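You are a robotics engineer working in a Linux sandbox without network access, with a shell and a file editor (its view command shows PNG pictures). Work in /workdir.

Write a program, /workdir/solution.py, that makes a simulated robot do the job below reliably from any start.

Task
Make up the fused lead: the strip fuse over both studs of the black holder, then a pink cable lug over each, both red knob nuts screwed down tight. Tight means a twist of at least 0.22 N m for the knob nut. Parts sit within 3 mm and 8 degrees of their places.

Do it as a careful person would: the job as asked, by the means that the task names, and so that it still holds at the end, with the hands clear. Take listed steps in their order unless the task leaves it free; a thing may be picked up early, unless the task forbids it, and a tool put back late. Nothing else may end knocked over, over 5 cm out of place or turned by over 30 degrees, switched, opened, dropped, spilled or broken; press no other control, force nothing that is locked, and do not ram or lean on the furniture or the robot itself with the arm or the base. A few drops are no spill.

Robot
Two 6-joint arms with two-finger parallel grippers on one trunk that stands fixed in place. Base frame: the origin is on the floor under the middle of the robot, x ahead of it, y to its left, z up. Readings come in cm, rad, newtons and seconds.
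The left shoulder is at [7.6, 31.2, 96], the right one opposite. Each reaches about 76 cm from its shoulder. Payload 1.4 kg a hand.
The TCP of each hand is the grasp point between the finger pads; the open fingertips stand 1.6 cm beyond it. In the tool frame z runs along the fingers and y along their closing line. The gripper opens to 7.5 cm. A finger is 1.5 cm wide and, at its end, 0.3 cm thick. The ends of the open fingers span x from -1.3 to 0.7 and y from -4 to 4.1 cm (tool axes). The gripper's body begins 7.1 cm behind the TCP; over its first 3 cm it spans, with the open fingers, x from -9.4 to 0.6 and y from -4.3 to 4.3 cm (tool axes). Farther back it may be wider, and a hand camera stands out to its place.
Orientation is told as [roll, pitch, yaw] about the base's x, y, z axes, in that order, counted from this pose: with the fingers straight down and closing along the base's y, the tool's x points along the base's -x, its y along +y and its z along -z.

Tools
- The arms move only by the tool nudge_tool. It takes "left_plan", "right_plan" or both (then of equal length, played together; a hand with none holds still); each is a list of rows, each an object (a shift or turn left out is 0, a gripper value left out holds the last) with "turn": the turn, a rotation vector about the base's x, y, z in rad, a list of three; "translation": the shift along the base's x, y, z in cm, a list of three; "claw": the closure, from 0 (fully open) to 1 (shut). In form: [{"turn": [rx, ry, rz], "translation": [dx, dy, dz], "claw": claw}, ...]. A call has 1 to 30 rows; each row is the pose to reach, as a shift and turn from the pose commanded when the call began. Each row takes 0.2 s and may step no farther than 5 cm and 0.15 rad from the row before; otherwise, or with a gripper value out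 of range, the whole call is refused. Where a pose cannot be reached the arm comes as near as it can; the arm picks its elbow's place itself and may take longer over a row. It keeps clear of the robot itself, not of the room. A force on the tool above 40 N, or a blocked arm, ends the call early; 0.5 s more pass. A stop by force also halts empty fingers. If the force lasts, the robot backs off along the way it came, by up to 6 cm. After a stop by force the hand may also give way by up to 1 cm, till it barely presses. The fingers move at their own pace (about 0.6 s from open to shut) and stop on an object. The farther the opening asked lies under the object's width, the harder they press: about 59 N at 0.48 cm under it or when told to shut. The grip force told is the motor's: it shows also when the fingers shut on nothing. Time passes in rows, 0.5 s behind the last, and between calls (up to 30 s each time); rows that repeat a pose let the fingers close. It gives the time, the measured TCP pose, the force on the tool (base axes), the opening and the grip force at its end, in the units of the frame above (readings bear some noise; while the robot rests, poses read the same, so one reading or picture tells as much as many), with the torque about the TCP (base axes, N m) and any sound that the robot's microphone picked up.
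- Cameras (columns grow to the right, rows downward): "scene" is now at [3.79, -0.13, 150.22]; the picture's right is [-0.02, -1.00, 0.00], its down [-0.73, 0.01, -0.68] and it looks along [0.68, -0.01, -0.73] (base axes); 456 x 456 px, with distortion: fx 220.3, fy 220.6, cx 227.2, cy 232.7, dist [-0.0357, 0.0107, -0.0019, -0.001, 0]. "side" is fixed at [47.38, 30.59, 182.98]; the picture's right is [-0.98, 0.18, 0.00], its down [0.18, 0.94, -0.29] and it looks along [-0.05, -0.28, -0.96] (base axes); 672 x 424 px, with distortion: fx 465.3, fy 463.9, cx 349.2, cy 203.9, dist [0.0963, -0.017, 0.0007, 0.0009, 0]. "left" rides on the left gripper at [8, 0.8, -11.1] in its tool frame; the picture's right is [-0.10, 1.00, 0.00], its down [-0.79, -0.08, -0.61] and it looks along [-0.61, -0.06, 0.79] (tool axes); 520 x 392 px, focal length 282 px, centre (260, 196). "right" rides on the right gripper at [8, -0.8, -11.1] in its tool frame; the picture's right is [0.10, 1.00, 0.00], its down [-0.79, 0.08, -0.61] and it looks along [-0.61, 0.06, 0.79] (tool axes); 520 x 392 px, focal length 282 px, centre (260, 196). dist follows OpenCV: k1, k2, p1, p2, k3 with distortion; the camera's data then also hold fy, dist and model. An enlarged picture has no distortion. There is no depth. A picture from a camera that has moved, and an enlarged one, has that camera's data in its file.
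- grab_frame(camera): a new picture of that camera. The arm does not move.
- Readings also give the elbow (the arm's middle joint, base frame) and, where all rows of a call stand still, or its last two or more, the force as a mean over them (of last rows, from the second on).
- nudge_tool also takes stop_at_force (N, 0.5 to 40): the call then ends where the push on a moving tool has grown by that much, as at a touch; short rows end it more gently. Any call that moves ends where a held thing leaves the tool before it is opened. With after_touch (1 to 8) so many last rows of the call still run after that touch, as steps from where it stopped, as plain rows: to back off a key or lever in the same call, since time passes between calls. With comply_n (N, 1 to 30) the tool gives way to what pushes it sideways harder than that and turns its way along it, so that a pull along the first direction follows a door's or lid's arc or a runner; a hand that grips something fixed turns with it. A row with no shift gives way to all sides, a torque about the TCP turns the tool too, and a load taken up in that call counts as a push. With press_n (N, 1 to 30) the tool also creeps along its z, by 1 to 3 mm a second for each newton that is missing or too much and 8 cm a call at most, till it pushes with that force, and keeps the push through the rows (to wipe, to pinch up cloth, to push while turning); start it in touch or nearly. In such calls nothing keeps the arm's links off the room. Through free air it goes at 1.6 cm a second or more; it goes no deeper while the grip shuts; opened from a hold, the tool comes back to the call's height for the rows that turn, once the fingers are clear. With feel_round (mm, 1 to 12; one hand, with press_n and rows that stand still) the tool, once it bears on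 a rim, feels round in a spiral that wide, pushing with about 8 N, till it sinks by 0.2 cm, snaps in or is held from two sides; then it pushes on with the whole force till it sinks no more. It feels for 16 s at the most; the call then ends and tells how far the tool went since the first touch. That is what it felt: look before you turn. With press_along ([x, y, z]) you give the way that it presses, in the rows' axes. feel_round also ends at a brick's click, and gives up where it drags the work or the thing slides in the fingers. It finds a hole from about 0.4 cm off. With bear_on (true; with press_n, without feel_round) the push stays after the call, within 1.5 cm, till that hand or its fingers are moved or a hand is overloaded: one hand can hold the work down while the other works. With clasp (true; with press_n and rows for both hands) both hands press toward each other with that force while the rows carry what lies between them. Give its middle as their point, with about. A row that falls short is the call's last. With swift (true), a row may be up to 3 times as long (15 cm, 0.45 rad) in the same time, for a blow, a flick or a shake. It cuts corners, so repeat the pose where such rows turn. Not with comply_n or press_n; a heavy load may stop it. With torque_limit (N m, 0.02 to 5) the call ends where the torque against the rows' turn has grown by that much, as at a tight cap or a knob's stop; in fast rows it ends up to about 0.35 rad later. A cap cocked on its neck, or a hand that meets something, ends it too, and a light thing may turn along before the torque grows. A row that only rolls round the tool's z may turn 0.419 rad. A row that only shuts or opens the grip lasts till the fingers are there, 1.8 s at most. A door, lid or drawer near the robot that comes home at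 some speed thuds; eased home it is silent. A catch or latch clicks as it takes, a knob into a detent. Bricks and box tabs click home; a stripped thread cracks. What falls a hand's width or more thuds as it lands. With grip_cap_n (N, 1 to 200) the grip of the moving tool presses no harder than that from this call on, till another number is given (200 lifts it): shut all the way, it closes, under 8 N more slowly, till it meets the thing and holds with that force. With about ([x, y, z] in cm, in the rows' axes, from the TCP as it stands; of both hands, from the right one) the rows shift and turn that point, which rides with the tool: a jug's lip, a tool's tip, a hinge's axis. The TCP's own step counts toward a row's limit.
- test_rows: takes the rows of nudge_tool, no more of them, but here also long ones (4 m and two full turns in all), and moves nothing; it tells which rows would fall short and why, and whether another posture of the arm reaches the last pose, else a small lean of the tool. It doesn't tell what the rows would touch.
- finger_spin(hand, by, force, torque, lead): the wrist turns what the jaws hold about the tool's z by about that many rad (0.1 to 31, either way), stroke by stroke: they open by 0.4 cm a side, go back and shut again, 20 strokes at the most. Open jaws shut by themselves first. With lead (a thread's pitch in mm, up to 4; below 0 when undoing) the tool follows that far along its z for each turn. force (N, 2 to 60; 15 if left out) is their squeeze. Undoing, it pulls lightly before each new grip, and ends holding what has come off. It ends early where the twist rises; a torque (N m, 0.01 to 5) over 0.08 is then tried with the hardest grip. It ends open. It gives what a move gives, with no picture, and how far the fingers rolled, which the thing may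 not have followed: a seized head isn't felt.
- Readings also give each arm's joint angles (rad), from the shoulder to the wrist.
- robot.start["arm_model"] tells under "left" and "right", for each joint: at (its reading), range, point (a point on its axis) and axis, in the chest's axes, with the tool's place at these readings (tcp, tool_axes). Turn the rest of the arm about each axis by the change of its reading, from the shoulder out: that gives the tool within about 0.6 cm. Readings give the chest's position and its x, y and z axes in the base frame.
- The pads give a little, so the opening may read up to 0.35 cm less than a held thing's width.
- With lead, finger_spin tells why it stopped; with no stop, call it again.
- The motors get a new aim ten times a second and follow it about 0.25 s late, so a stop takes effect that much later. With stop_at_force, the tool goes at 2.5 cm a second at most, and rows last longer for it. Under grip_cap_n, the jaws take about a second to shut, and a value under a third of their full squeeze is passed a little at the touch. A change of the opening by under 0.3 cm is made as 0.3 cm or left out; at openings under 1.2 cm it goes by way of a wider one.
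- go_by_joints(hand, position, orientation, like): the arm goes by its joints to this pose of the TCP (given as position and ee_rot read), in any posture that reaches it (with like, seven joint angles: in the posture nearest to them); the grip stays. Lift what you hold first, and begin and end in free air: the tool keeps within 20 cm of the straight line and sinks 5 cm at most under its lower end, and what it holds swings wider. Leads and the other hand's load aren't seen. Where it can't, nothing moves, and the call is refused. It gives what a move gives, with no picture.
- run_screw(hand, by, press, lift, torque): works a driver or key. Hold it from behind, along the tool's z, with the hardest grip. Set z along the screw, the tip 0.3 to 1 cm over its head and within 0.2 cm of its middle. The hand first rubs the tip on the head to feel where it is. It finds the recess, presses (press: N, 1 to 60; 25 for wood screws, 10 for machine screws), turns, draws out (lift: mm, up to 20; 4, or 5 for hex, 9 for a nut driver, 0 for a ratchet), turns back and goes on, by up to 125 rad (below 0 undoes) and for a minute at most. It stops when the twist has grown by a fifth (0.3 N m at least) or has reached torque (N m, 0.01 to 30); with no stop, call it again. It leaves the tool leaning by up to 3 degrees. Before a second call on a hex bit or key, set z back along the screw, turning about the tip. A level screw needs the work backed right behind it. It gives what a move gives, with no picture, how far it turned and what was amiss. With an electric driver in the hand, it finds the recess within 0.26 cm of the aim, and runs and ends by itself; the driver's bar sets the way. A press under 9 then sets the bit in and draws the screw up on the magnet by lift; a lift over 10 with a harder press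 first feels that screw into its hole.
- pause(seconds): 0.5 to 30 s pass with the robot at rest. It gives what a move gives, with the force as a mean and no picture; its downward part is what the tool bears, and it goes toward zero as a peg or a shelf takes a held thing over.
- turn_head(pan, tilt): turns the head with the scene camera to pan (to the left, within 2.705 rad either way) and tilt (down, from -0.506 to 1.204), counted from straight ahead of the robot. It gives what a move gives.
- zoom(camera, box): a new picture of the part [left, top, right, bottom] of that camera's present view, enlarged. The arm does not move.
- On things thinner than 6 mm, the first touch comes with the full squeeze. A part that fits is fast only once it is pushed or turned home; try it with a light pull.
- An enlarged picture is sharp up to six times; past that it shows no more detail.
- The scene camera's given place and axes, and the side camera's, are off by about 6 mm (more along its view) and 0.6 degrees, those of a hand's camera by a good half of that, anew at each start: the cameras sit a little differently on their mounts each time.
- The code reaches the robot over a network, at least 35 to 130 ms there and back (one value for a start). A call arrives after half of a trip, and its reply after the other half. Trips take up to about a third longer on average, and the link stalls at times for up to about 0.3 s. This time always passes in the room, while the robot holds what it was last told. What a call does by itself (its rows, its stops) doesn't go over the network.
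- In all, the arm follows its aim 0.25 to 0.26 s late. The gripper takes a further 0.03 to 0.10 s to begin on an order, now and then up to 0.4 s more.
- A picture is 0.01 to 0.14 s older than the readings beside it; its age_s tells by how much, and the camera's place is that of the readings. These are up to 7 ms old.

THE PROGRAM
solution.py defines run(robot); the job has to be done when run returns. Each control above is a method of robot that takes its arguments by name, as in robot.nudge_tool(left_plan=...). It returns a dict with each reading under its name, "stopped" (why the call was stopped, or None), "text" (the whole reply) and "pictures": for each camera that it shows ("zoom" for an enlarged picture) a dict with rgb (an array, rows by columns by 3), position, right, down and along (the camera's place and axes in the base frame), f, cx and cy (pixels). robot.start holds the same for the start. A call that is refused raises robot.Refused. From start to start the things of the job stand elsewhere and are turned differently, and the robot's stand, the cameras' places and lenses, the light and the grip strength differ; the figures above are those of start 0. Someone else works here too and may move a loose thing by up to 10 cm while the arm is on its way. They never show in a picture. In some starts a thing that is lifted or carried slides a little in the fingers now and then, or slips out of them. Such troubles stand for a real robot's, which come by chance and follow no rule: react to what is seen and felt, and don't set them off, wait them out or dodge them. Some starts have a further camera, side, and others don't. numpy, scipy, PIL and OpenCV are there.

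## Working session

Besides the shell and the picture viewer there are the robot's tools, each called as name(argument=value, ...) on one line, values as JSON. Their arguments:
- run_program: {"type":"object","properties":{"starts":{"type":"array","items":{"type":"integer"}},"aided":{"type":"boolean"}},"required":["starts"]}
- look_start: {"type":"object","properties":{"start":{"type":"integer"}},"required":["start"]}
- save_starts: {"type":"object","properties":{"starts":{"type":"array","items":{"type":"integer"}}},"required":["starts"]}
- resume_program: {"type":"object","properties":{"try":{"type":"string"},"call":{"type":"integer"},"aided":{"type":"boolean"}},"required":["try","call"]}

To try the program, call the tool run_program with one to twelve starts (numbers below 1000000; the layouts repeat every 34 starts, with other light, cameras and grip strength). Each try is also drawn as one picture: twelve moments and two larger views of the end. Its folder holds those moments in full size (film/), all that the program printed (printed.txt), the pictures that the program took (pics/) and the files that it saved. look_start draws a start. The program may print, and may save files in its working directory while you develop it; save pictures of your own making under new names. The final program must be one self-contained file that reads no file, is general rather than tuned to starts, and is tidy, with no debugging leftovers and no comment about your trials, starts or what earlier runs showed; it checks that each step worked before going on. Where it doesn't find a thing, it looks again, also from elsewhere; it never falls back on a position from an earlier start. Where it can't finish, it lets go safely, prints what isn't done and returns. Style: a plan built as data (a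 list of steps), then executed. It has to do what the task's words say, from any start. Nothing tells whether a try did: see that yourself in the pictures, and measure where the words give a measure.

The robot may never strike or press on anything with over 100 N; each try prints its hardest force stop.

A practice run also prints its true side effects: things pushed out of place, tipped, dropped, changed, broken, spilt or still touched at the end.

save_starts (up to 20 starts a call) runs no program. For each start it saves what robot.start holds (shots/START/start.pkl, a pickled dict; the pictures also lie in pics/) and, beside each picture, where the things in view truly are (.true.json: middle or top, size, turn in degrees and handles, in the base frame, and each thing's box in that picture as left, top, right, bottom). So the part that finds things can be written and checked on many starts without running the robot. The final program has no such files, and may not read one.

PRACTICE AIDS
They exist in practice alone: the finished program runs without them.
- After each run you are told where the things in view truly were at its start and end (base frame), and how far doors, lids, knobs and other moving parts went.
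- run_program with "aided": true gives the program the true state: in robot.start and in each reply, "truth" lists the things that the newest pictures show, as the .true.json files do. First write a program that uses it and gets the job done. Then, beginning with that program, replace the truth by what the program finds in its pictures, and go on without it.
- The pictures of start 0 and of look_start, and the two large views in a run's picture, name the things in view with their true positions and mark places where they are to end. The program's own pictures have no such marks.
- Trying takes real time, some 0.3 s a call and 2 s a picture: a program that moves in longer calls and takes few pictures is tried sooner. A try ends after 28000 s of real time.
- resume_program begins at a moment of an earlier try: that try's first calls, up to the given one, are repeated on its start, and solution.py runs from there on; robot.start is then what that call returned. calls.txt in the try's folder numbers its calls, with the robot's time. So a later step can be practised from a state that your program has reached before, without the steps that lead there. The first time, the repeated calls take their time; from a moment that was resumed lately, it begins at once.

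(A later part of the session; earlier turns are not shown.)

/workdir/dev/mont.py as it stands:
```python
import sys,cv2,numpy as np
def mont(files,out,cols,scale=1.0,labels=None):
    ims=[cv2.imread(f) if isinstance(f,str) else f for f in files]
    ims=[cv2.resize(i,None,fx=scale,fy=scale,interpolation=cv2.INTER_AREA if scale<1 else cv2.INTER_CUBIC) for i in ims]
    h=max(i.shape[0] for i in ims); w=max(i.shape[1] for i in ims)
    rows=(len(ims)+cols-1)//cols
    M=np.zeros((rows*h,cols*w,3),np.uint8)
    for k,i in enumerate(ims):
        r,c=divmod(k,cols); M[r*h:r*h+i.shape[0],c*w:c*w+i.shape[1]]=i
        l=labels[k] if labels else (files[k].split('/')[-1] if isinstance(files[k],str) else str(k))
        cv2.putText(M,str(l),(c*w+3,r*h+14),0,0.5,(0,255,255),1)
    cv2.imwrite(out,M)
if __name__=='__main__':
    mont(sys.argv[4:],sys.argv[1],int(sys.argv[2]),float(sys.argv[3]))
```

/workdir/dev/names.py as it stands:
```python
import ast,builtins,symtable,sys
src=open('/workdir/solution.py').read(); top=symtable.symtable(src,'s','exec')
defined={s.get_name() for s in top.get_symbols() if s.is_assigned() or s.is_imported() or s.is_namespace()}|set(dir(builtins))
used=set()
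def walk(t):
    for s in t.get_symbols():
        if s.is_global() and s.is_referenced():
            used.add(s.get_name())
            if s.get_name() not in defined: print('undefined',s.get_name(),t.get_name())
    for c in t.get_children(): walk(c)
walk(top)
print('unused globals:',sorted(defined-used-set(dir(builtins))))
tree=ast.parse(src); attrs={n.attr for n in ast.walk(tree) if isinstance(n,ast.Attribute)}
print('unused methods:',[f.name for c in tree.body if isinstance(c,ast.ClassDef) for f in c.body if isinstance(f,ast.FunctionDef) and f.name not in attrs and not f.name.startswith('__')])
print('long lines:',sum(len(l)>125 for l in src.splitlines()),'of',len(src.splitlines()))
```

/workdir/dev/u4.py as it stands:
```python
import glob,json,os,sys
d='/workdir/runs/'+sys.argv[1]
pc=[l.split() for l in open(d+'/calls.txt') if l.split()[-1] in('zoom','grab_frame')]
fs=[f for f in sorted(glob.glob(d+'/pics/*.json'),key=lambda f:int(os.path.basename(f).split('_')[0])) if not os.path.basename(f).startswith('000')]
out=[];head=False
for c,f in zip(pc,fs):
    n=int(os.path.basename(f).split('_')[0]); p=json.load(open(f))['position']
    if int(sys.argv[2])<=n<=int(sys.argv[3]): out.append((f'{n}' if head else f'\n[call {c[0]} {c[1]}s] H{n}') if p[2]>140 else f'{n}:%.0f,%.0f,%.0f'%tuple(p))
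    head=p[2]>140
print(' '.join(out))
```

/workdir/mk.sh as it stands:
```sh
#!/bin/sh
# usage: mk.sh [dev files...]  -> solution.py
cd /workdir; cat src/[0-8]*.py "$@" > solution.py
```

```bash
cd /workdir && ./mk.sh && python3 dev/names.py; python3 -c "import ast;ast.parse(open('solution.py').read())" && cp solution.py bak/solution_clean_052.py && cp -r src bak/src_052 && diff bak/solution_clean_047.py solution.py
```

```text
unused globals: ['BUSH_CORE', 'run']
unused methods: []
long lines: 0 of 2164
1876,1880c1876,1889
< def fork_poses(stud, headings, down, sign):
<     """Tool poses that point one way and straddle a cable as it swings round its stud."""
<     cables = np.c_[np.cos(headings), np.sin(headings), 0 * headings]
<     return [pose(np.c_[np.cross(closing, down), closing, down], stud + 6.5 * cable + 3.1 * Z + (0.9 - FINGER_TIP) * down)
<             for cable, closing in zip(cables, sign * unit(np.cross(down, cables)))]
---
> @dataclass(frozen=True)
> class Fork:
>     """How the fingers straddle a cable: how far from its stud, how wide, and how much they rise as they set off."""
>     radius: float
>     gap: float
>     rise: float
> 
>     def poses(self, stud, headings, down, sign):
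>         """Tool poses that point one way and follow the cable as it swings round its stud."""
>         cables = np.c_[np.cos(headings), np.sin(headings), 0 * headings]
>         levels = 3.1 + self.rise * (np.arange(len(cables)) / 3).clip(0, 1)
>         points = stud + self.radius * cables + levels[:, None] * Z + (0.9 - FINGER_TIP) * down
>         return [pose(np.c_[np.cross(closing, down), closing, down], point)
>                 for point, closing in zip(points, sign * unit(np.cross(down, cables)))]
1883c1892,1895
< def swing_lug(scene, side, angle):
---
> LEVEL_FORK, LIFTING_FORK = Fork(6.5, 2 * CABLE_RADIUS + 0.3, 0.0), Fork(5.2, 1.9, 0.6)
> 
> 
> def swing_lug(scene, side, angle, fork):
1892c1904
<         paths = np.array([fork_poses(stud, headings, down, sign) for down in downs for sign in (1, -1)])
---
>         paths = np.array([fork.poses(stud, headings, down, sign) for down in downs for sign in (1, -1)])
1907c1919
<         arm.set_gap(2 * CABLE_RADIUS + 0.3)
---
>         arm.set_gap(fork.gap)
1936c1948
<         self.overshoot, self.rounds, self.regrips = {}, Counter(), Counter()
---
>         self.overshoot, self.snagged, self.rounds, self.regrips = {}, set(), Counter(), Counter()
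2050c2062,2064
<     def ease(self, side):
---
>     def give_play(self, side):
>         """Eases the nut over a lug whose sleeve has snagged on the holder's end."""
>         self.snagged.add(side)
2059c2073,2074
<         if side in self.overshoot and abs(swing) < 4 * SWING_LIMIT:
---
>         near = abs(swing) < 4 * SWING_LIMIT
>         if side in self.overshoot and near:
2061,2063c2076,2079
<         elif side in self.overshoot:    # the sleeve needs more play to get over the holder's end
<             self.ease(side)
<         if not swing_lug(self.scene, side, self.overshoot.setdefault(side, 0.0) - swing - math.copysign(0.05, swing)):
---
>         elif side in self.overshoot:
>             self.give_play(side)
>         angle = self.overshoot.setdefault(side, 0.0) - swing - math.copysign(0.05, swing)
>         if not swing_lug(self.scene, side, angle, LIFTING_FORK if side in self.snagged and not near else LEVEL_FORK):
2065c2081
<             self.ease(side)
---
>             self.give_play(side)
```

run_program(starts=[515,519,520,521,524,529,531,535,539,541,543,554])

```text
start 515: the program ran to its end; ended at 1293 s after 569 calls; force stops 0; side effects: none; picture: runs/052_start515/film.png
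truly, at the start (base frame, cm): strip fuse middle [44.5, -27.0, 80.9], turned -90.0 degrees; crimped ring lug middle [22.9, -13.7, 79.6], turned -65.0 degrees; crimped ring lug middle [35.1, -7.3, 80.0], turned 89.0 degrees; knob nut middle [38.0, 11.1, 80.6], turned 46.0 degrees; knob nut middle [30.7, -0.1, 80.6], turned -122.0 degrees; short power cable middle [27.7, -23.7, 79.8]; short power cable middle [35.2, 3.7, 79.9]; fused lead pallet middle [37.0, -8.0, 79.1], turned -90.0 degrees; strip fuse holder middle [42.5, -8.0, 81.3], turned -90.0 degrees; electric screwdriver middle [61.5, 13.8, 80.2], turned -83.0 degrees; torque ring middle [60.0, 23.8, 80.2], turned to -0.0 degrees (shut -60.0, open 60.0); screwdriver trigger middle [63.1, 18.7, 80.2], turned to -0.0 degrees (shut 0.0, open 6.0); screwdriver bit middle [59.5, 27.9, 80.2], turned to -0.0 degrees (shut 0.0, open 360.0)
truly, at the end (base frame, cm): strip fuse middle [42.4, -8.1, 82.2], turned -91.0 degrees; crimped ring lug middle [42.5, -3.2, 82.5], turned 91.0 degrees; crimped ring lug middle [42.6, -12.8, 82.5], turned -88.0 degrees; knob nut middle [42.5, -11.1, 83.4], turned -32.0 degrees; knob nut middle [42.5, -5.0, 83.4], turned 86.0 degrees
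truly, parts that move: torque ring turns from -60 (shut) to 60 (open) degrees: -0 at the start, -0 to -0 on the way, -0 at the end; screwdriver trigger turns from 0 (shut) to 6 (open) degrees: -0 at the start, -0 to -0 on the way, -0 at the end; screwdriver bit turns from 0 (shut) to 360 (open) degrees: -0 at the start, -0 to -0 on the way, 0 at the end; air screwdriver bit turns from 0 (shut) to 360 (open) degrees: -0 at the start, -0 to -0 on the way, -0 at the end
The fused lead is made up.

start 519: the program ran to its end; ended at 1407 s after 638 calls; force stops 0; side effects: none; picture: runs/052_start519/film.png
truly, at the start (base frame, cm): strip fuse middle [44.5, -27.0, 80.9], turned -90.0 degrees; crimped ring lug middle [40.0, 13.5, 80.0], turned 54.0 degrees; crimped ring lug middle [36.8, -33.4, 80.0], turned 113.0 degrees; knob nut middle [48.4, -9.1, 80.6], turned -14.0 degrees; knob nut middle [34.2, 14.7, 80.6], turned 146.0 degrees; short power cable middle [32.5, -23.2, 79.9]; fused lead pallet middle [37.0, -8.0, 79.1], turned -90.0 degrees; strip fuse holder middle [42.5, -8.0, 81.3], turned -90.0 degrees; short power cable middle [46.5, 22.4, 79.8]; screwdriver bit middle [59.5, 27.9, 80.2], turned to -0.0 degrees (shut 0.0, open 360.0); power board middle [65.0, 47.4, 82.2], turned -87.0 degrees; torque ring middle [60.0, 23.8, 80.2], turned to -0.0 degrees (shut -60.0, open 60.0); aluminium chassis plate middle [67.0, 45.5, 82.7], turned -87.0 degrees; screwdriver cord middle [68.6, -26.8, 78.5]
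truly, at the end (base frame, cm): strip fuse middle [42.5, -7.9, 82.2], turned -89.0 degrees; crimped ring lug middle [42.5, -12.8, 82.5], turned -89.0 degrees; crimped ring lug middle [42.5, -3.3, 82.5], turned 89.0 degrees; knob nut middle [42.5, -5.0, 83.4], turned -138.0 degrees; knob nut middle [42.5, -11.1, 83.4], turned 177.0 degrees
truly, parts that move: screwdriver bit turns from 0 (shut) to 360 (open) degrees: -0 at the start, -0 to -0 on the way, -0 at the end; torque ring turns from -60 (shut) to 60 (open) degrees: -0 at the start, -0 to -0 on the way, -0 at the end; direction switch slides from 0 (shut) to 9 (open) mm: 0 at the start, 0 to 0 on the way, 0 at the end; screwdriver trigger turns from 0 (shut) to 6 (open) degrees: -0 at the start, -0 to -0 on the way, -0 at the end; air screwdriver bit turns from 0 (shut) to 360 (open) degrees: -0 at the start, -0 to -0 on the way, -0 at the end
The fused lead is made up.

start 520: the program ran to its end; ended at 1339 s after 603 calls; force stops 0; side effects: none; picture: runs/052_start520/film.png
truly, at the start (base frame, cm): strip fuse middle [39.5, -22.0, 80.9], turned -90.0 degrees; crimped ring lug middle [27.7, -4.4, 80.1], turned -2.0 degrees; crimped ring lug middle [42.9, 10.0, 80.0], turned 113.0 degrees; knob nut middle [17.5, -10.8, 79.3], turned 95.0 degrees; knob nut middle [29.7, 11.9, 80.6], turned 153.0 degrees; fused lead pallet middle [32.0, -3.0, 79.1], turned -90.0 degrees; strip fuse holder middle [37.5, -3.0, 81.3], turned -90.0 degrees; short power cable middle [38.5, 20.1, 79.9]; short power cable middle [32.7, -10.8, 79.9]; direction switch middle [56.1, 19.1, 82.6], slid to 0.0 (shut 0.0, open 0.9); electric screwdriver middle [56.5, 18.8, 80.2], turned -83.0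 degrees; screwdriver cord middle [63.6, -21.8, 78.5]; torque ring middle [55.0, 28.8, 80.2], turned to -0.0 degrees (shut -60.0, open 60.0); screwdriver trigger middle [58.1, 23.7, 80.2], turned to -0.0 degrees (shut 0.0, open 6.0); screwdriver bit middle [54.5, 32.9, 80.2], turned to -0.0 degrees (shut 0.0, open 360.0)
truly, at the end (base frame, cm): strip fuse middle [37.5, -2.9, 82.2], turned -92.0 degrees; crimped ring lug middle [37.4, 1.8, 82.5], turned 93.0 degrees; crimped ring lug middle [37.6, -7.8, 82.5], turned -86.0 degrees; knob nut middle [37.5, -6.0, 83.4], turned -116.0 degrees; knob nut middle [37.5, 0.1, 83.4], turned 12.0 degrees
truly, parts that move: direction switch slides from 0 (shut) to 9 (open) mm: 0 at the start, 0 to 0 on the way, 0 at the end; torque ring turns from -60 (shut) to 60 (open) degrees: -0 at the start, -0 to -0 on the way, -0 at the end; screwdriver trigger turns from 0 (shut) to 6 (open) degrees: -0 at the start, -0 to -0 on the way, -0 at the end; screwdriver bit turns from 0 (shut) to 360 (open) degrees: -0 at the start, -0 to -0 on the way, -0 at the end; air screwdriver bit turns from 0 (shut) to 360 (open) degrees: -0 at the start, -0 to -0 on the way, -0 at the end
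The fused lead is made up.

start 521: the program ran to its end; ended at 1281 s after 560 calls; force stops 0; side effects: none; picture: runs/052_start521/film.png
truly, at the start (base frame, cm): strip fuse middle [49.5, -27.0, 80.9], turned -90.0 degrees; crimped ring lug middle [30.2, -2.9, 80.0], turned 79.0 degrees; crimped ring lug middle [41.3, -17.7, 80.0], turned -103.0 degrees; knob nut middle [35.9, -21.0, 80.6], turned -156.0 degrees; knob nut middle [35.1, -8.5, 80.6], turned -9.0 degrees; short power cable middle [38.9, -28.4, 79.9]; fused lead pallet middle [42.0, -8.0, 79.1], turned -90.0 degrees; short power cable middle [32.4, 7.9, 79.9]; strip fuse holder middle [47.5, -8.0, 81.3], turned -90.0 degrees; screwdriver bit middle [64.5, 27.9, 80.2], turned to -0.0 degrees (shut 0.0, open 360.0); torque ring middle [65.0, 23.8, 80.2], turned to -0.0 degrees (shut -60.0, open 60.0); electric screwdriver middle [66.5, 13.8, 80.2], turned -83.0 degrees
truly, at the end (base frame, cm): strip fuse middle [47.5, -7.9, 82.2], turned -91.0 degrees; crimped ring lug middle [47.5, -3.2, 82.5], turned 91.0 degrees; crimped ring lug middle [47.5, -12.8, 82.5], turned -92.0 degrees; knob nut middle [47.5, -11.0, 83.4], turned 153.0 degrees; knob nut middle [47.5, -4.9, 83.4], turned -31.0 degrees
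truly, parts that move: screwdriver bit turns from 0 (shut) to 360 (open) degrees: -0 at the start, -0 to -0 on the way, -0 at the end; torque ring turns from -60 (shut) to 60 (open) degrees: -0 at the start, -0 to -0 on the way, -0 at the end; air screwdriver bit turns from 0 (shut) to 360 (open) degrees: -0 at the start, -0 to -0 on the way, -0 at the end; direction switch slides from 0 (shut) to 9 (open) mm: 0 at the start, 0 to 0 on the way, 0 at the end
The fused lead is made up.

start 524: the program ran to its end; ended at 1331 s after 626 calls; force stops 0; side effects: none; picture: runs/052_start524/film.png
truly, at the start (base frame, cm): strip fuse middle [39.5, -22.0, 80.9], turned -90.0 degrees; crimped ring lug middle [47.9, 22.7, 78.7], turned -90.0 degrees; crimped ring lug middle [20.4, -6.2, 80.0], turned 92.0 degrees; knob nut middle [30.7, -17.3, 80.6], turned -20.0 degrees; knob nut middle [29.5, 16.1, 80.6], turned -106.0 degrees; short power cable middle [19.9, 4.8, 79.9]; fused lead pallet middle [32.0, -3.0, 79.1], turned -90.0 degrees; strip fuse holder middle [37.5, -3.0, 81.3], turned -90.0 degrees; short power cable middle [48.0, 11.7, 78.5]; direction switch middle [56.1, 19.1, 82.6], slid to 0.0 (shut 0.0, open 0.9); electric screwdriver middle [56.5, 18.8, 80.2], turned -83.0 degrees; torque ring middle [55.0, 28.8, 80.2], turned to -0.0 degrees (shut -60.0, open 60.0); screwdriver trigger middle [58.1, 23.7, 80.2], turned to -0.0 degrees (shut 0.0, open 6.0); screwdriver cord middle [63.6, -21.8, 78.5]; screwdriver bit middle [54.5, 32.9, 80.2], turned to -0.0 degrees (shut 0.0, open 360.0)
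truly, at the end (base frame, cm): strip fuse middle [37.5, -2.9, 82.2], turned -92.0 degrees; crimped ring lug middle [37.4, -7.8, 82.5], turned -92.0 degrees; crimped ring lug middle [37.5, 1.8, 82.5], turned 89.0 degrees; knob nut middle [37.5, 0.1, 83.4], turned -3.0 degrees; knob nut middle [37.5, -6.0, 83.4], turned -92.0 degrees
truly, parts that move: direction switch slides from 0 (shut) to 9 (open) mm: 0 at the start, 0 to 0 on the way, 0 at the end; torque ring turns from -60 (shut) to 60 (open) degrees: -0 at the start, -0 to -0 on the way, -0 at the end; screwdriver trigger turns from 0 (shut) to 6 (open) degrees: -0 at the start, -0 to -0 on the way, -0 at the end; screwdriver bit turns from 0 (shut) to 360 (open) degrees: -0 at the start, -0 to -0 on the way, -0 at the end; air screwdriver bit turns from 0 (shut) to 360 (open) degrees: -0 at the start, -0 to -0 on the way, -0 at the end
Trying to put a lug over the right stud: the right arm was stopped: stopped in row 8 (right hand): the held thing left the tool; the commanded pose is now the measured one.
The fused lead is made up.

start 529: the program ran to its end; ended at 1338 s after 627 calls; force stops 0; side effects: none; picture: runs/052_start529/film.png
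truly, at the start (base frame, cm): strip fuse middle [39.5, -22.0, 80.9], turned -90.0 degrees; crimped ring lug middle [32.4, 7.5, 80.2], turned -14.0 degrees; crimped ring lug middle [35.2, 15.6, 80.0], turned 80.0 degrees; knob nut middle [32.0, -20.5, 80.6], turned -168.0 degrees; knob nut middle [19.8, 2.1, 80.6], turned -117.0 degrees; fused lead pallet middle [32.0, -3.0, 79.1], turned -90.0 degrees; strip fuse holder middle [37.5, -3.0, 81.3], turned -90.0 degrees; short power cable middle [43.3, 6.2, 79.8]; short power cable middle [37.1, 26.4, 79.8]; direction switch middle [56.1, 19.1, 82.6], slid to 0.0 (shut 0.0, open 0.9); electric screwdriver middle [56.5, 18.8, 80.2], turned -83.0 degrees; screwdriver cord middle [63.6, -21.8, 78.5]; screwdriver trigger middle [58.1, 23.7, 80.2], turned to -0.0 degrees (shut 0.0, open 6.0); torque ring middle [55.0, 28.8, 80.2], turned to -0.0 degrees (shut -60.0, open 60.0); screwdriver bit middle [54.5, 32.9, 80.2], turned to -0.0 degrees (shut 0.0, open 360.0)
truly, at the end (base frame, cm): strip fuse middle [37.6, -3.0, 82.2], turned -90.0 degrees; crimped ring lug middle [37.4, 1.8, 82.5], turned 92.0 degrees; crimped ring lug middle [37.5, -7.8, 82.5], turned -89.0 degrees; knob nut middle [37.5, 0.0, 83.4], turned -123.0 degrees; knob nut middle [37.5, -6.1, 83.4], turned -139.0 degrees
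truly, parts that move: direction switch slides from 0 (shut) to 9 (open) mm: 0 at the start, 0 to 0 on the way, 0 at the end; screwdriver trigger turns from 0 (shut) to 6 (open) degrees: -0 at the start, -0 to -0 on the way, -0 at the end; torque ring turns from -60 (shut) to 60 (open) degrees: -0 at the start, -0 to -0 on the way, -0 at the end; screwdriver bit turns from 0 (shut) to 360 (open) degrees: -0 at the start, -0 to -0 on the way, -0 at the end; air screwdriver bit turns from 0 (shut) to 360 (open) degrees: -0 at the start, -0 to -0 on the way, -0 at the end
The fused lead is made up.

start 531: the program ran to its end; ended at 1492 s after 723 calls; force stops 0; side effects: none; picture: runs/052_start531/film.png
truly, at the start (base frame, cm): strip fuse middle [54.5, -32.0, 80.9], turned -90.0 degrees; crimped ring lug middle [44.5, 10.4, 80.0], turned -175.0 degrees; crimped ring lug middle [44.8, -5.3, 80.0], turned -141.0 degrees; knob nut middle [51.6, 12.5, 80.6], turned 171.0 degrees; knob nut middle [57.3, 9.7, 80.6], turned 142.0 degrees; short power cable middle [33.5, 9.4, 79.8]; short power cable middle [36.3, -12.2, 79.9]; fused lead pallet middle [47.0, -13.0, 79.1], turned -90.0 degrees; strip fuse holder middle [52.5, -13.0, 81.3], turned -90.0 degrees
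truly, at the end (base frame, cm): strip fuse middle [52.5, -13.1, 82.2], turned -91.0 degrees; crimped ring lug middle [52.4, -17.9, 82.5], turned -91.0 degrees; crimped ring lug middle [52.5, -8.3, 82.5], turned 92.0 degrees; knob nut middle [52.5, -10.0, 83.4], turned 151.0 degrees; knob nut middle [52.5, -16.1, 83.4], turned 71.0 degrees
truly, parts that move: direction switch slides from 0 (shut) to 9 (open) mm: 0 at the start, 0 to 0 on the way, 0 at the end; torque ring turns from -60 (shut) to 60 (open) degrees: -0 at the start, -0 to -0 on the way, -0 at the end; screwdriver trigger turns from 0 (shut) to 6 (open) degrees: -0 at the start, -0 to -0 on the way, -0 at the end; screwdriver bit turns from 0 (shut) to 360 (open) degrees: -0 at the start, -0 to -0 on the way, -0 at the end; air screwdriver bit turns from 0 (shut) to 360 (open) degrees: -0 at the start, -0 to -0 on the way, -0 at the end
The fused lead is made up.

start 535: the program ran to its end; ended at 1391 s after 643 calls; force stops 0; side effects: none; picture: runs/052_start535/film.png
truly, at the start (base frame, cm): strip fuse middle [44.5, -27.0, 80.9], turned -90.0 degrees; crimped ring lug middle [37.7, 11.5, 80.0], turned 83.0 degrees; crimped ring lug middle [29.2, 5.7, 80.0], turned -91.0 degrees; knob nut middle [31.9, -14.9, 80.6], turned -176.0 degrees; knob nut middle [51.8, -9.4, 79.2], turned 82.0 degrees; short power cable middle [29.0, -5.4, 79.9]; fused lead pallet middle [37.0, -8.0, 79.1], turned -90.0 degrees; strip fuse holder middle [42.5, -8.0, 81.3], turned -90.0 degrees; short power cable middle [39.0, 22.4, 79.8]; direction switch middle [61.1, 14.1, 82.6], slid to 0.0 (shut 0.0, open 0.9); electric screwdriver middle [61.5, 13.8, 80.2], turned -83.0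 degrees; torque ring middle [60.0, 23.8, 80.2], turned to -0.0 degrees (shut -60.0, open 60.0); screwdriver cord middle [68.6, -26.8, 78.5]; screwdriver trigger middle [63.1, 18.7, 80.2], turned to -0.0 degrees (shut 0.0, open 6.0); screwdriver bit middle [59.5, 27.9, 80.2], turned to -0.0 degrees (shut 0.0, open 360.0)
truly, at the end (base frame, cm): strip fuse middle [42.5, -8.0, 82.2], turned -91.0 degrees; crimped ring lug middle [42.5, -12.9, 82.5], turned -90.0 degrees; crimped ring lug middle [42.7, -3.2, 82.5], turned 87.0 degrees; knob nut middle [42.5, -5.0, 83.4], turned 148.0 degrees; knob nut middle [42.5, -11.1, 83.4], turned 89.0 degrees
truly, parts that move: direction switch slides from 0 (shut) to 9 (open) mm: 0 at the start, 0 to 0 on the way, 0 at the end; torque ring turns from -60 (shut) to 60 (open) degrees: -0 at the start, -0 to -0 on the way, -0 at the end; screwdriver trigger turns from 0 (shut) to 6 (open) degrees: -0 at the start, -0 to -0 on the way, -0 at the end; screwdriver bit turns from 0 (shut) to 360 (open) degrees: -0 at the start, -0 to -0 on the way, 0 at the end; air screwdriver bit turns from 0 (shut) to 360 (open) degrees: -0 at the start, -0 to -0 on the way, -0 at the end
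The fused lead is made up.

start 539: the program ran to its end; ended at 1293 s after 592 calls; force stops 0; side effects: none; picture: runs/052_start539/film.png
truly, at the start (base frame, cm): strip fuse middle [39.5, -32.0, 80.9], turned -90.0 degrees; crimped ring lug middle [26.3, -19.0, 80.0], turned 47.0 degrees; crimped ring lug middle [33.9, -37.9, 80.1], turned -63.0 degrees; knob nut middle [43.9, -4.8, 80.6], turned -112.0 degrees; knob nut middle [32.9, 12.4, 80.6], turned -88.0 degrees; short power cable middle [39.0, -47.7, 79.3]; strip fuse holder middle [37.5, -13.0, 81.3], turned -90.0 degrees; short power cable middle [33.9, -11.3, 81.5]; fused lead pallet middle [32.0, -13.0, 79.1], turned -90.0 degrees; screwdriver bit middle [54.5, 22.9, 80.2], turned to -0.0 degrees (shut 0.0, open 360.0); torque ring middle [55.0, 18.8, 80.2], turned to -0.0 degrees (shut -60.0, open 60.0); power board middle [59.9, 42.5, 82.0], turned -87.0 degrees; aluminium chassis plate middle [62.0, 40.5, 82.7], turned -87.0 degrees; screwdriver trigger middle [58.1, 13.7, 80.2], turned to -0.0 degrees (shut 0.0, open 6.0); air screwdriver bit middle [60.5, 20.1, 78.8], turned to -0.0 degrees (shut 0.0, open 360.0); screwdriver cord middle [63.6, -31.8, 78.5]
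truly, at the end (base frame, cm): strip fuse middle [37.5, -13.0, 82.2], turned -92.0 degrees; crimped ring lug middle [37.5, -17.8, 82.5], turned -89.0 degrees; crimped ring lug middle [37.5, -8.2, 82.5], turned 88.0 degrees; knob nut middle [37.5, -9.9, 83.4], turned -151.0 degrees; knob nut middle [37.5, -16.0, 83.4], turned -152.0 degrees; short power cable middle [37.4, -28.7, 82.5]
truly, parts that move: screwdriver bit turns from 0 (shut) to 360 (open) degrees: -0 at the start, -0 to -0 on the way, 0 at the end; torque ring turns from -60 (shut) to 60 (open) degrees: -0 at the start, -0 to -0 on the way, -0 at the end; screwdriver trigger turns from 0 (shut) to 6 (open) degrees: -0 at the start, -0 to -0 on the way, -0 at the end; air screwdriver bit turns from 0 (shut) to 360 (open) degrees: -0 at the start, -0 to -0 on the way, -0 at the end; direction switch slides from 0 (shut) to 9 (open) mm: 0 at the start, 0 to 0 on the way, 0 at the end
The fused lead is made up.

start 541: the program ran to its end; ended at 1470 s after 695 calls; force stops 0; side effects: none; picture: runs/052_start541/film.png
truly, at the start (base frame, cm): strip fuse middle [44.5, -22.0, 80.9], turned -90.0 degrees; crimped ring lug middle [49.6, 24.0, 80.0], turned -149.0 degrees; crimped ring lug middle [49.5, 1.3, 80.1], turned -62.0 degrees; knob nut middle [33.2, -5.0, 80.6], turned 146.0 degrees; knob nut middle [24.6, 4.5, 80.6], turned 89.0 degrees; short power cable middle [40.2, 18.3, 79.9]; fused lead pallet middle [37.0, -3.0, 79.1], turned -90.0 degrees; strip fuse holder middle [42.5, -3.0, 81.3], turned -90.0 degrees; short power cable middle [54.6, -8.4, 79.3]; electric screwdriver middle [61.5, 18.8, 80.2], turned -83.0 degrees; torque ring middle [60.0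, 28.8, 80.2], turned to -0.0 degrees (shut -60.0, open 60.0); screwdriver trigger middle [63.1, 23.7, 80.2], turned to -0.0 degrees (shut 0.0, open 6.0); screwdriver bit middle [59.5, 32.9, 80.2], turned to -0.0 degrees (shut 0.0, open 360.0)
truly, at the end (base frame, cm): strip fuse middle [42.5, -3.0, 82.2], turned -92.0 degrees; crimped ring lug middle [42.4, 1.7, 82.5], turned 93.0 degrees; crimped ring lug middle [42.5, -7.8, 82.5], turned -90.0 degrees; knob nut middle [42.5, 0.0, 83.4], turned 146.0 degrees; knob nut middle [42.5, -6.1, 83.4], turned 41.0 degrees
truly, parts that move: torque ring turns from -60 (shut) to 60 (open) degrees: -0 at the start, -0 to -0 on the way, -0 at the end; screwdriver trigger turns from 0 (shut) to 6 (open) degrees: -0 at the start, -0 to -0 on the way, -0 at the end; screwdriver bit turns from 0 (shut) to 360 (open) degrees: -0 at the start, -0 to -0 on the way, -0 at the end; air screwdriver bit turns from 0 (shut) to 360 (open) degrees: -0 at the start, -0 to -0 on the way, -0 at the end; direction switch slides from 0 (shut) to 9 (open) mm: 0 at the start, 0 to 0 on the way, 0 at the end
Trying to put a lug over the left stud: the right arm was stopped: stopped in row 6 (right hand): the held thing left the tool; the commanded pose is now the measured one.
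The fused lead is made up.

start 543: the program ran to its end; ended at 1519 s after 830 calls; force stops 0; side effects: none; picture: runs/052_start543/film.png
truly, at the start (base frame, cm): strip fuse middle [39.5, -22.0, 80.9], turned -90.0 degrees; crimped ring lug middle [30.0, 23.5, 80.0], turned -68.0 degrees; crimped ring lug middle [47.5, -7.9, 78.6], turned -108.0 degrees; knob nut middle [29.0, -15.8, 80.6], turned 100.0 degrees; knob nut middle [35.7, 8.1, 80.6], turned 46.0 degrees; short power cable middle [33.0, 13.0, 80.2]; strip fuse holder middle [37.5, -3.0, 81.3], turned -90.0 degrees; fused lead pallet middle [32.0, -3.0, 79.1], turned -90.0 degrees; short power cable middle [44.3, -18.4, 79.8]; direction switch middle [56.1, 19.1, 82.6], slid to 0.0 (shut 0.0, open 0.9); electric screwdriver middle [56.5, 18.8, 80.2], turned -83.0 degrees; torque ring middle [55.0, 28.8, 80.2], turned to -0.0 degrees (shut -60.0, open 60.0); screwdriver bit middle [54.5, 32.9, 80.2], turned to -0.0 degrees (shut 0.0, open 360.0); screwdriver cord middle [63.6, -21.8, 78.5]
truly, at the end (base frame, cm): strip fuse middle [37.5, -3.1, 82.2], turned -91.0 degrees; crimped ring lug middle [38.8, 1.2, 82.5], turned 43.0 degrees; crimped ring lug middle [39.0, -7.2, 82.4], turned -39.0 degrees; knob nut middle [37.5, -6.1, 84.1], turned -57.0 degrees; knob nut middle [37.5, 0.0, 84.1], turned 0.0 degrees
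truly, parts that move: direction switch slides from 0 (shut) to 9 (open) mm: 0 at the start, 0 to 0 on the way, 0 at the end; torque ring turns from -60 (shut) to 60 (open) degrees: -0 at the start, -0 to -0 on the way, -0 at the end; screwdriver bit turns from 0 (shut) to 360 (open) degrees: -0 at the start, -0 to -0 on the way, -0 at the end; screwdriver trigger turns from 0 (shut) to 6 (open) degrees: -0 at the start, -0 to -0 on the way, -0 at the end; air screwdriver bit turns from 0 (shut) to 360 (open) degrees: -0 at the start, -0 to -0 on the way, -0 at the end
Trying to run the left nut down: a part has left its seat.
Trying to run the left nut down: a part has left its seat.
Trying to run the left nut down: a part has left its seat.
Trying to run the left nut down: a part has left its seat.
Trying to run the left nut down: a part has left its seat.
Not done: put a lug over the right stud; start a nut on the right stud; run the left nut down; set the left lug straight; run the right nut down; set the right lug straight; tighten the left nut; tighten the right nut; check the lead with the hands clear.

start 554: the program ran to its end; ended at 1580 s after 726 calls; force stops 0; side effects: none; picture: runs/052_start554/film.png
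truly, at the start (base frame, cm): strip fuse middle [39.5, -22.0, 80.9], turned -90.0 degrees; crimped ring lug middle [27.7, -4.4, 80.1], turned -2.0 degrees; crimped ring lug middle [42.9, 10.0, 80.0], turned 113.0 degrees; knob nut middle [17.5, -10.8, 79.3], turned 95.0 degrees; knob nut middle [29.7, 11.9, 80.6], turned 153.0 degrees; short power cable middle [32.7, -10.8, 79.9]; short power cable middle [38.5, 20.1, 79.9]; strip fuse holder middle [37.5, -3.0, 81.3], turned -90.0 degrees; fused lead pallet middle [32.0, -3.0, 79.1], turned -90.0 degrees; screwdriver bit middle [54.5, 32.9, 80.2], turned to -0.0 degrees (shut 0.0, open 360.0); torque ring middle [55.0, 28.8, 80.2], turned to -0.0 degrees (shut -60.0, open 60.0); power board middle [59.9, 52.5, 82.0], turned -87.0 degrees; aluminium chassis plate middle [62.0, 50.5, 82.7], turned -87.0 degrees; screwdriver cord middle [63.6, -21.8, 78.5]; air screwdriver bit middle [60.5, 30.1, 78.8], turned to -0.0 degrees (shut 0.0, open 360.0); direction switch middle [56.1, 19.1, 82.6], slid to 0.0 (shut 0.0, open 0.9)
truly, at the end (base frame, cm): strip fuse middle [37.5, -3.0, 82.2], turned -92.0 degrees; crimped ring lug middle [37.4, 1.8, 82.5], turned 92.0 degrees; crimped ring lug middle [37.5, -7.8, 82.5], turned -92.0 degrees; knob nut middle [37.5, -6.0, 83.4], turned 176.0 degrees; knob nut middle [37.5, 0.1, 83.4], turned -63.0 degrees
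truly, parts that move: screwdriver bit turns from 0 (shut) to 360 (open) degrees: -0 at the start, -0 to -0 on the way, -0 at the end; torque ring turns from -60 (shut) to 60 (open) degrees: -0 at the start, -0 to -0 on the way, -0 at the end; air screwdriver bit turns from 0 (shut) to 360 (open) degrees: -0 at the start, -0 to -0 on the way, -0 at the end; direction switch slides from 0 (shut) to 9 (open) mm: 0 at the start, 0 to 0 on the way, 0 at the end; screwdriver trigger turns from 0 (shut) to 6 (open) degrees: -0 at the start, -0 to -0 on the way, -0 at the end
Trying to set the left lug straight: the left arm was stopped: stopped in row 4 (left hand): the held thing left the tool; the commanded pose is now the measured one.
Trying to set the left lug straight: the right arm was stopped: stopped in row 1 (right hand): the held thing left the tool; the commanded pose is now the measured one.
The fused lead is made up.
```

```bash
cd /workdir; python3 dev/u4.py 052_start543 330 1400 | cut -c1-260
```

```text
331:30,-7,98 333:30,-7,97 
[call 299 502.6s] H339 340 341 342 343 344 345 346 350 351 352 353 354 356:34,-15,102 361:34,-14,99 
[call 336 579.5s] H379 380 381 382 383 384 385 387:24,4,108 388:24,4,108 393:25,-4,106 396:21,26,110 399:22,-26,110 400:22,-26,110 404:38,11,105 405:38,11,105 408:37,-12,105 409:37,-12,105 413:33,1,102 417:33,0,99 424:33,0,100 
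[call 386 708.8s] H433 434 435 436 437 438 439 440 441 442 443 444 445 446 447 448 450:25,-13,98 454:25,-12,95 459:25,-13,97 468:30,-7,99 473:30,-7,98 475:30,-7,97 
[call 433 777.1s] H481 482 483 484 485 486 487 488 491 492 493 494 496 498:34,-15,102 501:34,-15,99 
[call 468 849.3s] H518 519 520 521 522 523 525:33,1,102 531:33,1,99 537:34,1,100 
[call 494 894.9s] H545 546 547 548 549 550 551 552 553 554 555 556 557 558 559 560 562:24,-14,98 569:24,-14,95 574:24,-14,97 580:30,-7,99 587:30,-7,98 589:30,-7,97 
[call 543 966.1s] H595 596 597 598 599 600 601 603 606 607 608 609 610 612:34,-15,102 617:34,-14,99 
[call 582 1046.1s] H636 637 638 639 640 641 643:34,-15,102 647:34,-15,98 652:34,-16,99 
[call 606 1090.0s] H661 662 663 664 665 666 667 668 669 670 671 672 673 674 675 676 678:25,-13,98 684:25,-13,95 689:25,-13,97 695:30,-7,99 701:30,-7,98 704:30,-7,98 706:30,-7,97 
[call 656 1161.4s] H712 713 714 715 716 717 718 719 722 723 724 725 726 727 729:34,-15,102 732:34,-15,99 
[call 692 1235.2s] H749 750 751 752 753 754 756:24,5,108 757:24,5,108 762:25,-4,106 765:21,26,110 768:22,-26,110 769:22,-26,110 772:37,11,105 773:37,11,105 776:37,-12,105 777:37,-12,105 781:33,1,102 785:33,1,99 790:33,1,100 
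[call 739 1361.8s] H798 799 800 801 802 803 804 805 806 807 808 809 810 811 812 813 815:24,-14,98 821:24,-13,95 828:24,-13,97 837:30,-7,99 842:30,-8,98 844:30,-7,97 
[call 790 1437.3s] H850 851 852 853 854 855 856 857 860 861 862 863 864 866:34,-14,102 871:34,-15,99
```

```bash
cd /workdir && P=runs/052_start543/pics; python3 dev/mont.py m543.png 6 0.5 $(for n in 339 340 341 342 343 344 345 346 350 351 352 353 354 379 380 381 382 383; do ls $P/${n}_*.png; done); sed -n 1,168p src/32_finding.py
```

```text
# ---------------------------------------------------------------- finding things by their colours

class Patch:
    """The part of a picture round a point, where poses are judged by the colours they would cover."""

    SCALE, SLACK = 10, 10    # pixels for each cm, and how many of them a guess may be off

    def __init__(self, view, point, radius):
        self.view, self.middle = view, view.project(point)
        self.half, self.step = int(radius * self.SCALE) + self.SLACK, view.scale(point) / self.SCALE
        span = np.arange(-self.half, self.half + 1) * self.step
        pixels = np.stack(np.meshgrid(span, span), -1) + self.middle
        hidden = self.blank()
        for shape, T in view.cover:
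            view.paint(shape, T, hidden, self.place)
        self.open = ((hidden == 0) & view.inside(pixels, 0)).astype(np.float32)
        self.tints = {cue: sample(tint, pixels) * self.open for cue, tint in view.tints.items()}

    def blank(self):
        return np.zeros((2 * self.half + 1,) * 2, np.uint8)

    def place(self, pixels):
        return (pixels - self.middle) / self.step + self.half

    def slide(self, kind, T):
        """The pose shifted on its level to where its colours fit best, and their gain there."""
        painted = self.view.paint(kind.shape, T, self.blank(), self.place)
        inner = painted[self.SLACK:-self.SLACK, self.SLACK:-self.SLACK]
        gain = sum(cv2.matchTemplate(2 * self.tints[cue] - self.open, (inner == 1 + cue).astype(np.float32), cv2.TM_CCORR)
                   for cue in (kind.cue, WARM))
        _, best, _, at = cv2.minMaxLoc(gain)
        core = apply(T, kind.core)
        moved = self.view.on_level(self.view.project(core) + (np.array(at) - self.SLACK) * self.step, core[2])
        return best, shift(moved - core) @ T

    def overlap(self, kind, T):
        """From 0 to 1: how well the colours round a pose are those of the thing and end where it ends."""
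        painted = self.view.paint(kind.shape, T, self.blank(), self.place)
        near = cv2.dilate(painted, cv2.getStructuringElement(cv2.MORPH_ELLIPSE, (13, 13))) > 0
        both, either = 0.0, 0.5 * self.SCALE ** 2
        for cue, spill in ((kind.cue, 1.0), (WARM, 0.4)):
            inside = painted == 1 + cue
            both += self.tints[cue][inside].sum()
            either += self.open[inside].sum() + spill * self.tints[cue][near & (painted == 0)].sum()
        return float(both / either)


@dataclass
class Part:
    kind: "Kind"
    pose: np.ndarray
    trust: float
    eye: np.ndarray    # from where it was found
    skew: np.ndarray = field(default_factory=lambda: np.zeros(3))    # how far a hand finds it from there
    visits: int = 0    # how often a hand has come over it

    def __post_init__(self):
        self.cable = apply(self.pose, STRAIGHT_CABLE if self.kind is LUGS else np.zeros((0, 3)))

    def place(self, T):
        self.pose, self.cable = T, apply(T @ inv(self.pose), self.cable)

    @property
    def core(self):
        return apply(self.pose, self.kind.core)

    @property
    def tools(self):
        return self.kind.tools_for(self.pose)

    @property
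    def points(self):
        return np.concatenate([apply(self.pose, self.kind.shape.corners), self.cable])


def spots(kind, view, scale):
    """The pixels at which the colour of a kind of part is thickest."""
    thick = cv2.GaussianBlur(view.tints[kind.cue], (0, 0), 0.5 * scale)
    width = 2 * int(1.6 * scale) + 1
    peaks = (thick == cv2.dilate(thick, np.ones((width, width), np.uint8))) & (thick > kind.thickness)
    return list(cv2.connectedComponentsWithStats(peaks.astype(np.uint8))[3][1:])


def best_fit(kind, patch, starts, play, reach=0.25):
    """The part that fits best from these starts, each of which comes with a bonus."""
    parts = []
    for bonus, T in starts:
        fit = fit_shape(kind.shape, T, [patch.view], reach, play)
        trust = bonus + 0.7 * patch.overlap(kind, fit.pose) + 0.5 * fit.match
        parts.append(Part(kind, fit.pose, trust, patch.view.eye))
    return max(parts, key=lambda part: part.trust)


def identify(kind, view, pixel, ground, guesses=(), finalists=4):
    """The part that best explains the picture at a pixel, lying on the ground or like one of the guesses."""
    lying = []
    for R in kind.postures:
        rise = (R @ kind.core)[2] - (kind.shape.corners @ R[2]).min()
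        lying.append(pose(R, ground.meet(view, pixel, rise) - R @ kind.core))
    patch, starts = Patch(view, apply(lying[0], kind.core), kind.radius + 0.7), []
    for T in guesses:
        core = apply(T, kind.core)
        if norm(view.project(core) - pixel) < 2.5 * view.scale(core):
            starts.append((0.03, patch.slide(kind, shift(view.on_level(pixel, core[2]) - core) @ T)[1]))
    wanted = len(starts) + finalists
    for _, T in sorted((patch.slide(kind, T) for T in lying), key=lambda found: -found[0]):
        if len(starts) < wanted and all(kind.differ(T, other) for _, other in starts):
            starts.append((0.02 * (tilt_of(T) < 0.1), T))
    return best_fit(kind, patch, starts, (0.5, 0.5, 0.25, 0.12, 0.12, 0.2))


def find_holder(shape, view, guess, doubt):
    """Fits the holder to a picture in which it may lie so many cm from the guess."""
    count, scale = round(doubt / 0.6), view.scale(guess[:3, 3])
    starts = []
    for steps in itertools.product(range(-count, count + 1), repeat=2):
        T = shift(view.camera[:3, :2] @ steps * 0.6) @ guess
        _, _, pixels, normals, lengths, cues = contour(shape, T, view)
        if len(pixels) > 10:
            starts.append((find_edges(view, pixels, normals, cues, 0.3 * scale)[1] @ lengths / lengths.sum(), T))
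    starts = [T for _, T in sorted(starts, key=lambda start: -start[0])[:4]]
    plays = np.repeat([(1, 0.06), (1, 0.005)], 3, 1) * np.clip(doubt, 0.5, 1)
    fits = [fit_shape(shape, T, [view], min(doubt, 0.5), play, guess) for T in starts for play in plays]
    for fit in fits:    # in a view of a part of it, a turn can pass for a shift
        fit.match -= 0.4 * gap_between(fit.pose, guess)[1]
    return max(fits, key=lambda fit: fit.match, default=Fit(guess, 0.0, 0.0))


class Grid:
    """Square cells over the bench; rows go along x and columns along y."""

    CELL, CORNER, SIZE = 0.25, np.array([0.0, -70.0]), np.array([360, 560])

    @classmethod
    def index(cls, points):
        cells = np.rint((np.asarray(points)[..., :2] - cls.CORNER) / cls.CELL).astype(int)
        return cells[..., 0].clip(0, cls.SIZE[0] - 1), cells[..., 1].clip(0, cls.SIZE[1] - 1)

    @classmethod
    def centres(cls, z):
        cells = np.moveaxis(np.indices(cls.SIZE), 0, -1) * cls.CELL + cls.CORNER
        return np.concatenate([cells, np.full((*cls.SIZE, 1), z)], -1)


def from_above(views, cue, z):
    """One colour of the pictures, laid on the grid at a height."""
    total, count = 0.0, 1e-6
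    for view in views:
        pixels = view.project(Grid.centres(z))
        total, count = total + sample(view.tints[cue], pixels) * view.inside(pixels), count + view.inside(pixels)
    return (total / count).astype(np.float32)


def holder_guesses(views):
    """Poses at which a wooden frame lies round a black body, the likeliest first."""
    warm, dark = from_above(views, WARM, PALLET_TOP + FRAME[2]), from_above(views, DARK, PALLET_TOP + 2)
    cells = np.moveaxis(np.mgrid[-44:45, -44:45], 0, -1) * Grid.CELL
    found = []
    for yaw in np.arange(-90, 90, 5) * DEG:
        x, y = np.moveaxis(np.abs(cells @ rot(yaw * Z)[:2, :2]), -1, 0)
        body, frame, rim = ((x < 2.2) & (y < 7.3), (x < FRAME[0]) & (y < FRAME[1]), (x < 4.6) & (y < 9.8))
        share = lambda area: (area / area.sum()).astype(np.float32)
        gain = (cv2.filter2D(warm, -1, share(frame & ~body) - share(rim & ~frame))
                + cv2.filter2D(dark, -1, share(body) - share(rim & ~frame)))
        _, best, _, (column, row) = cv2.minMaxLoc(gain)
        found.append((best, pose(rot(yaw * Z), (*(Grid.CORNER + Grid.CELL * np.array([row, column])), PALLET_TOP))))
    return [T for _, T in sorted(found, key=lambda guess: -guess[0])[:2]]
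```

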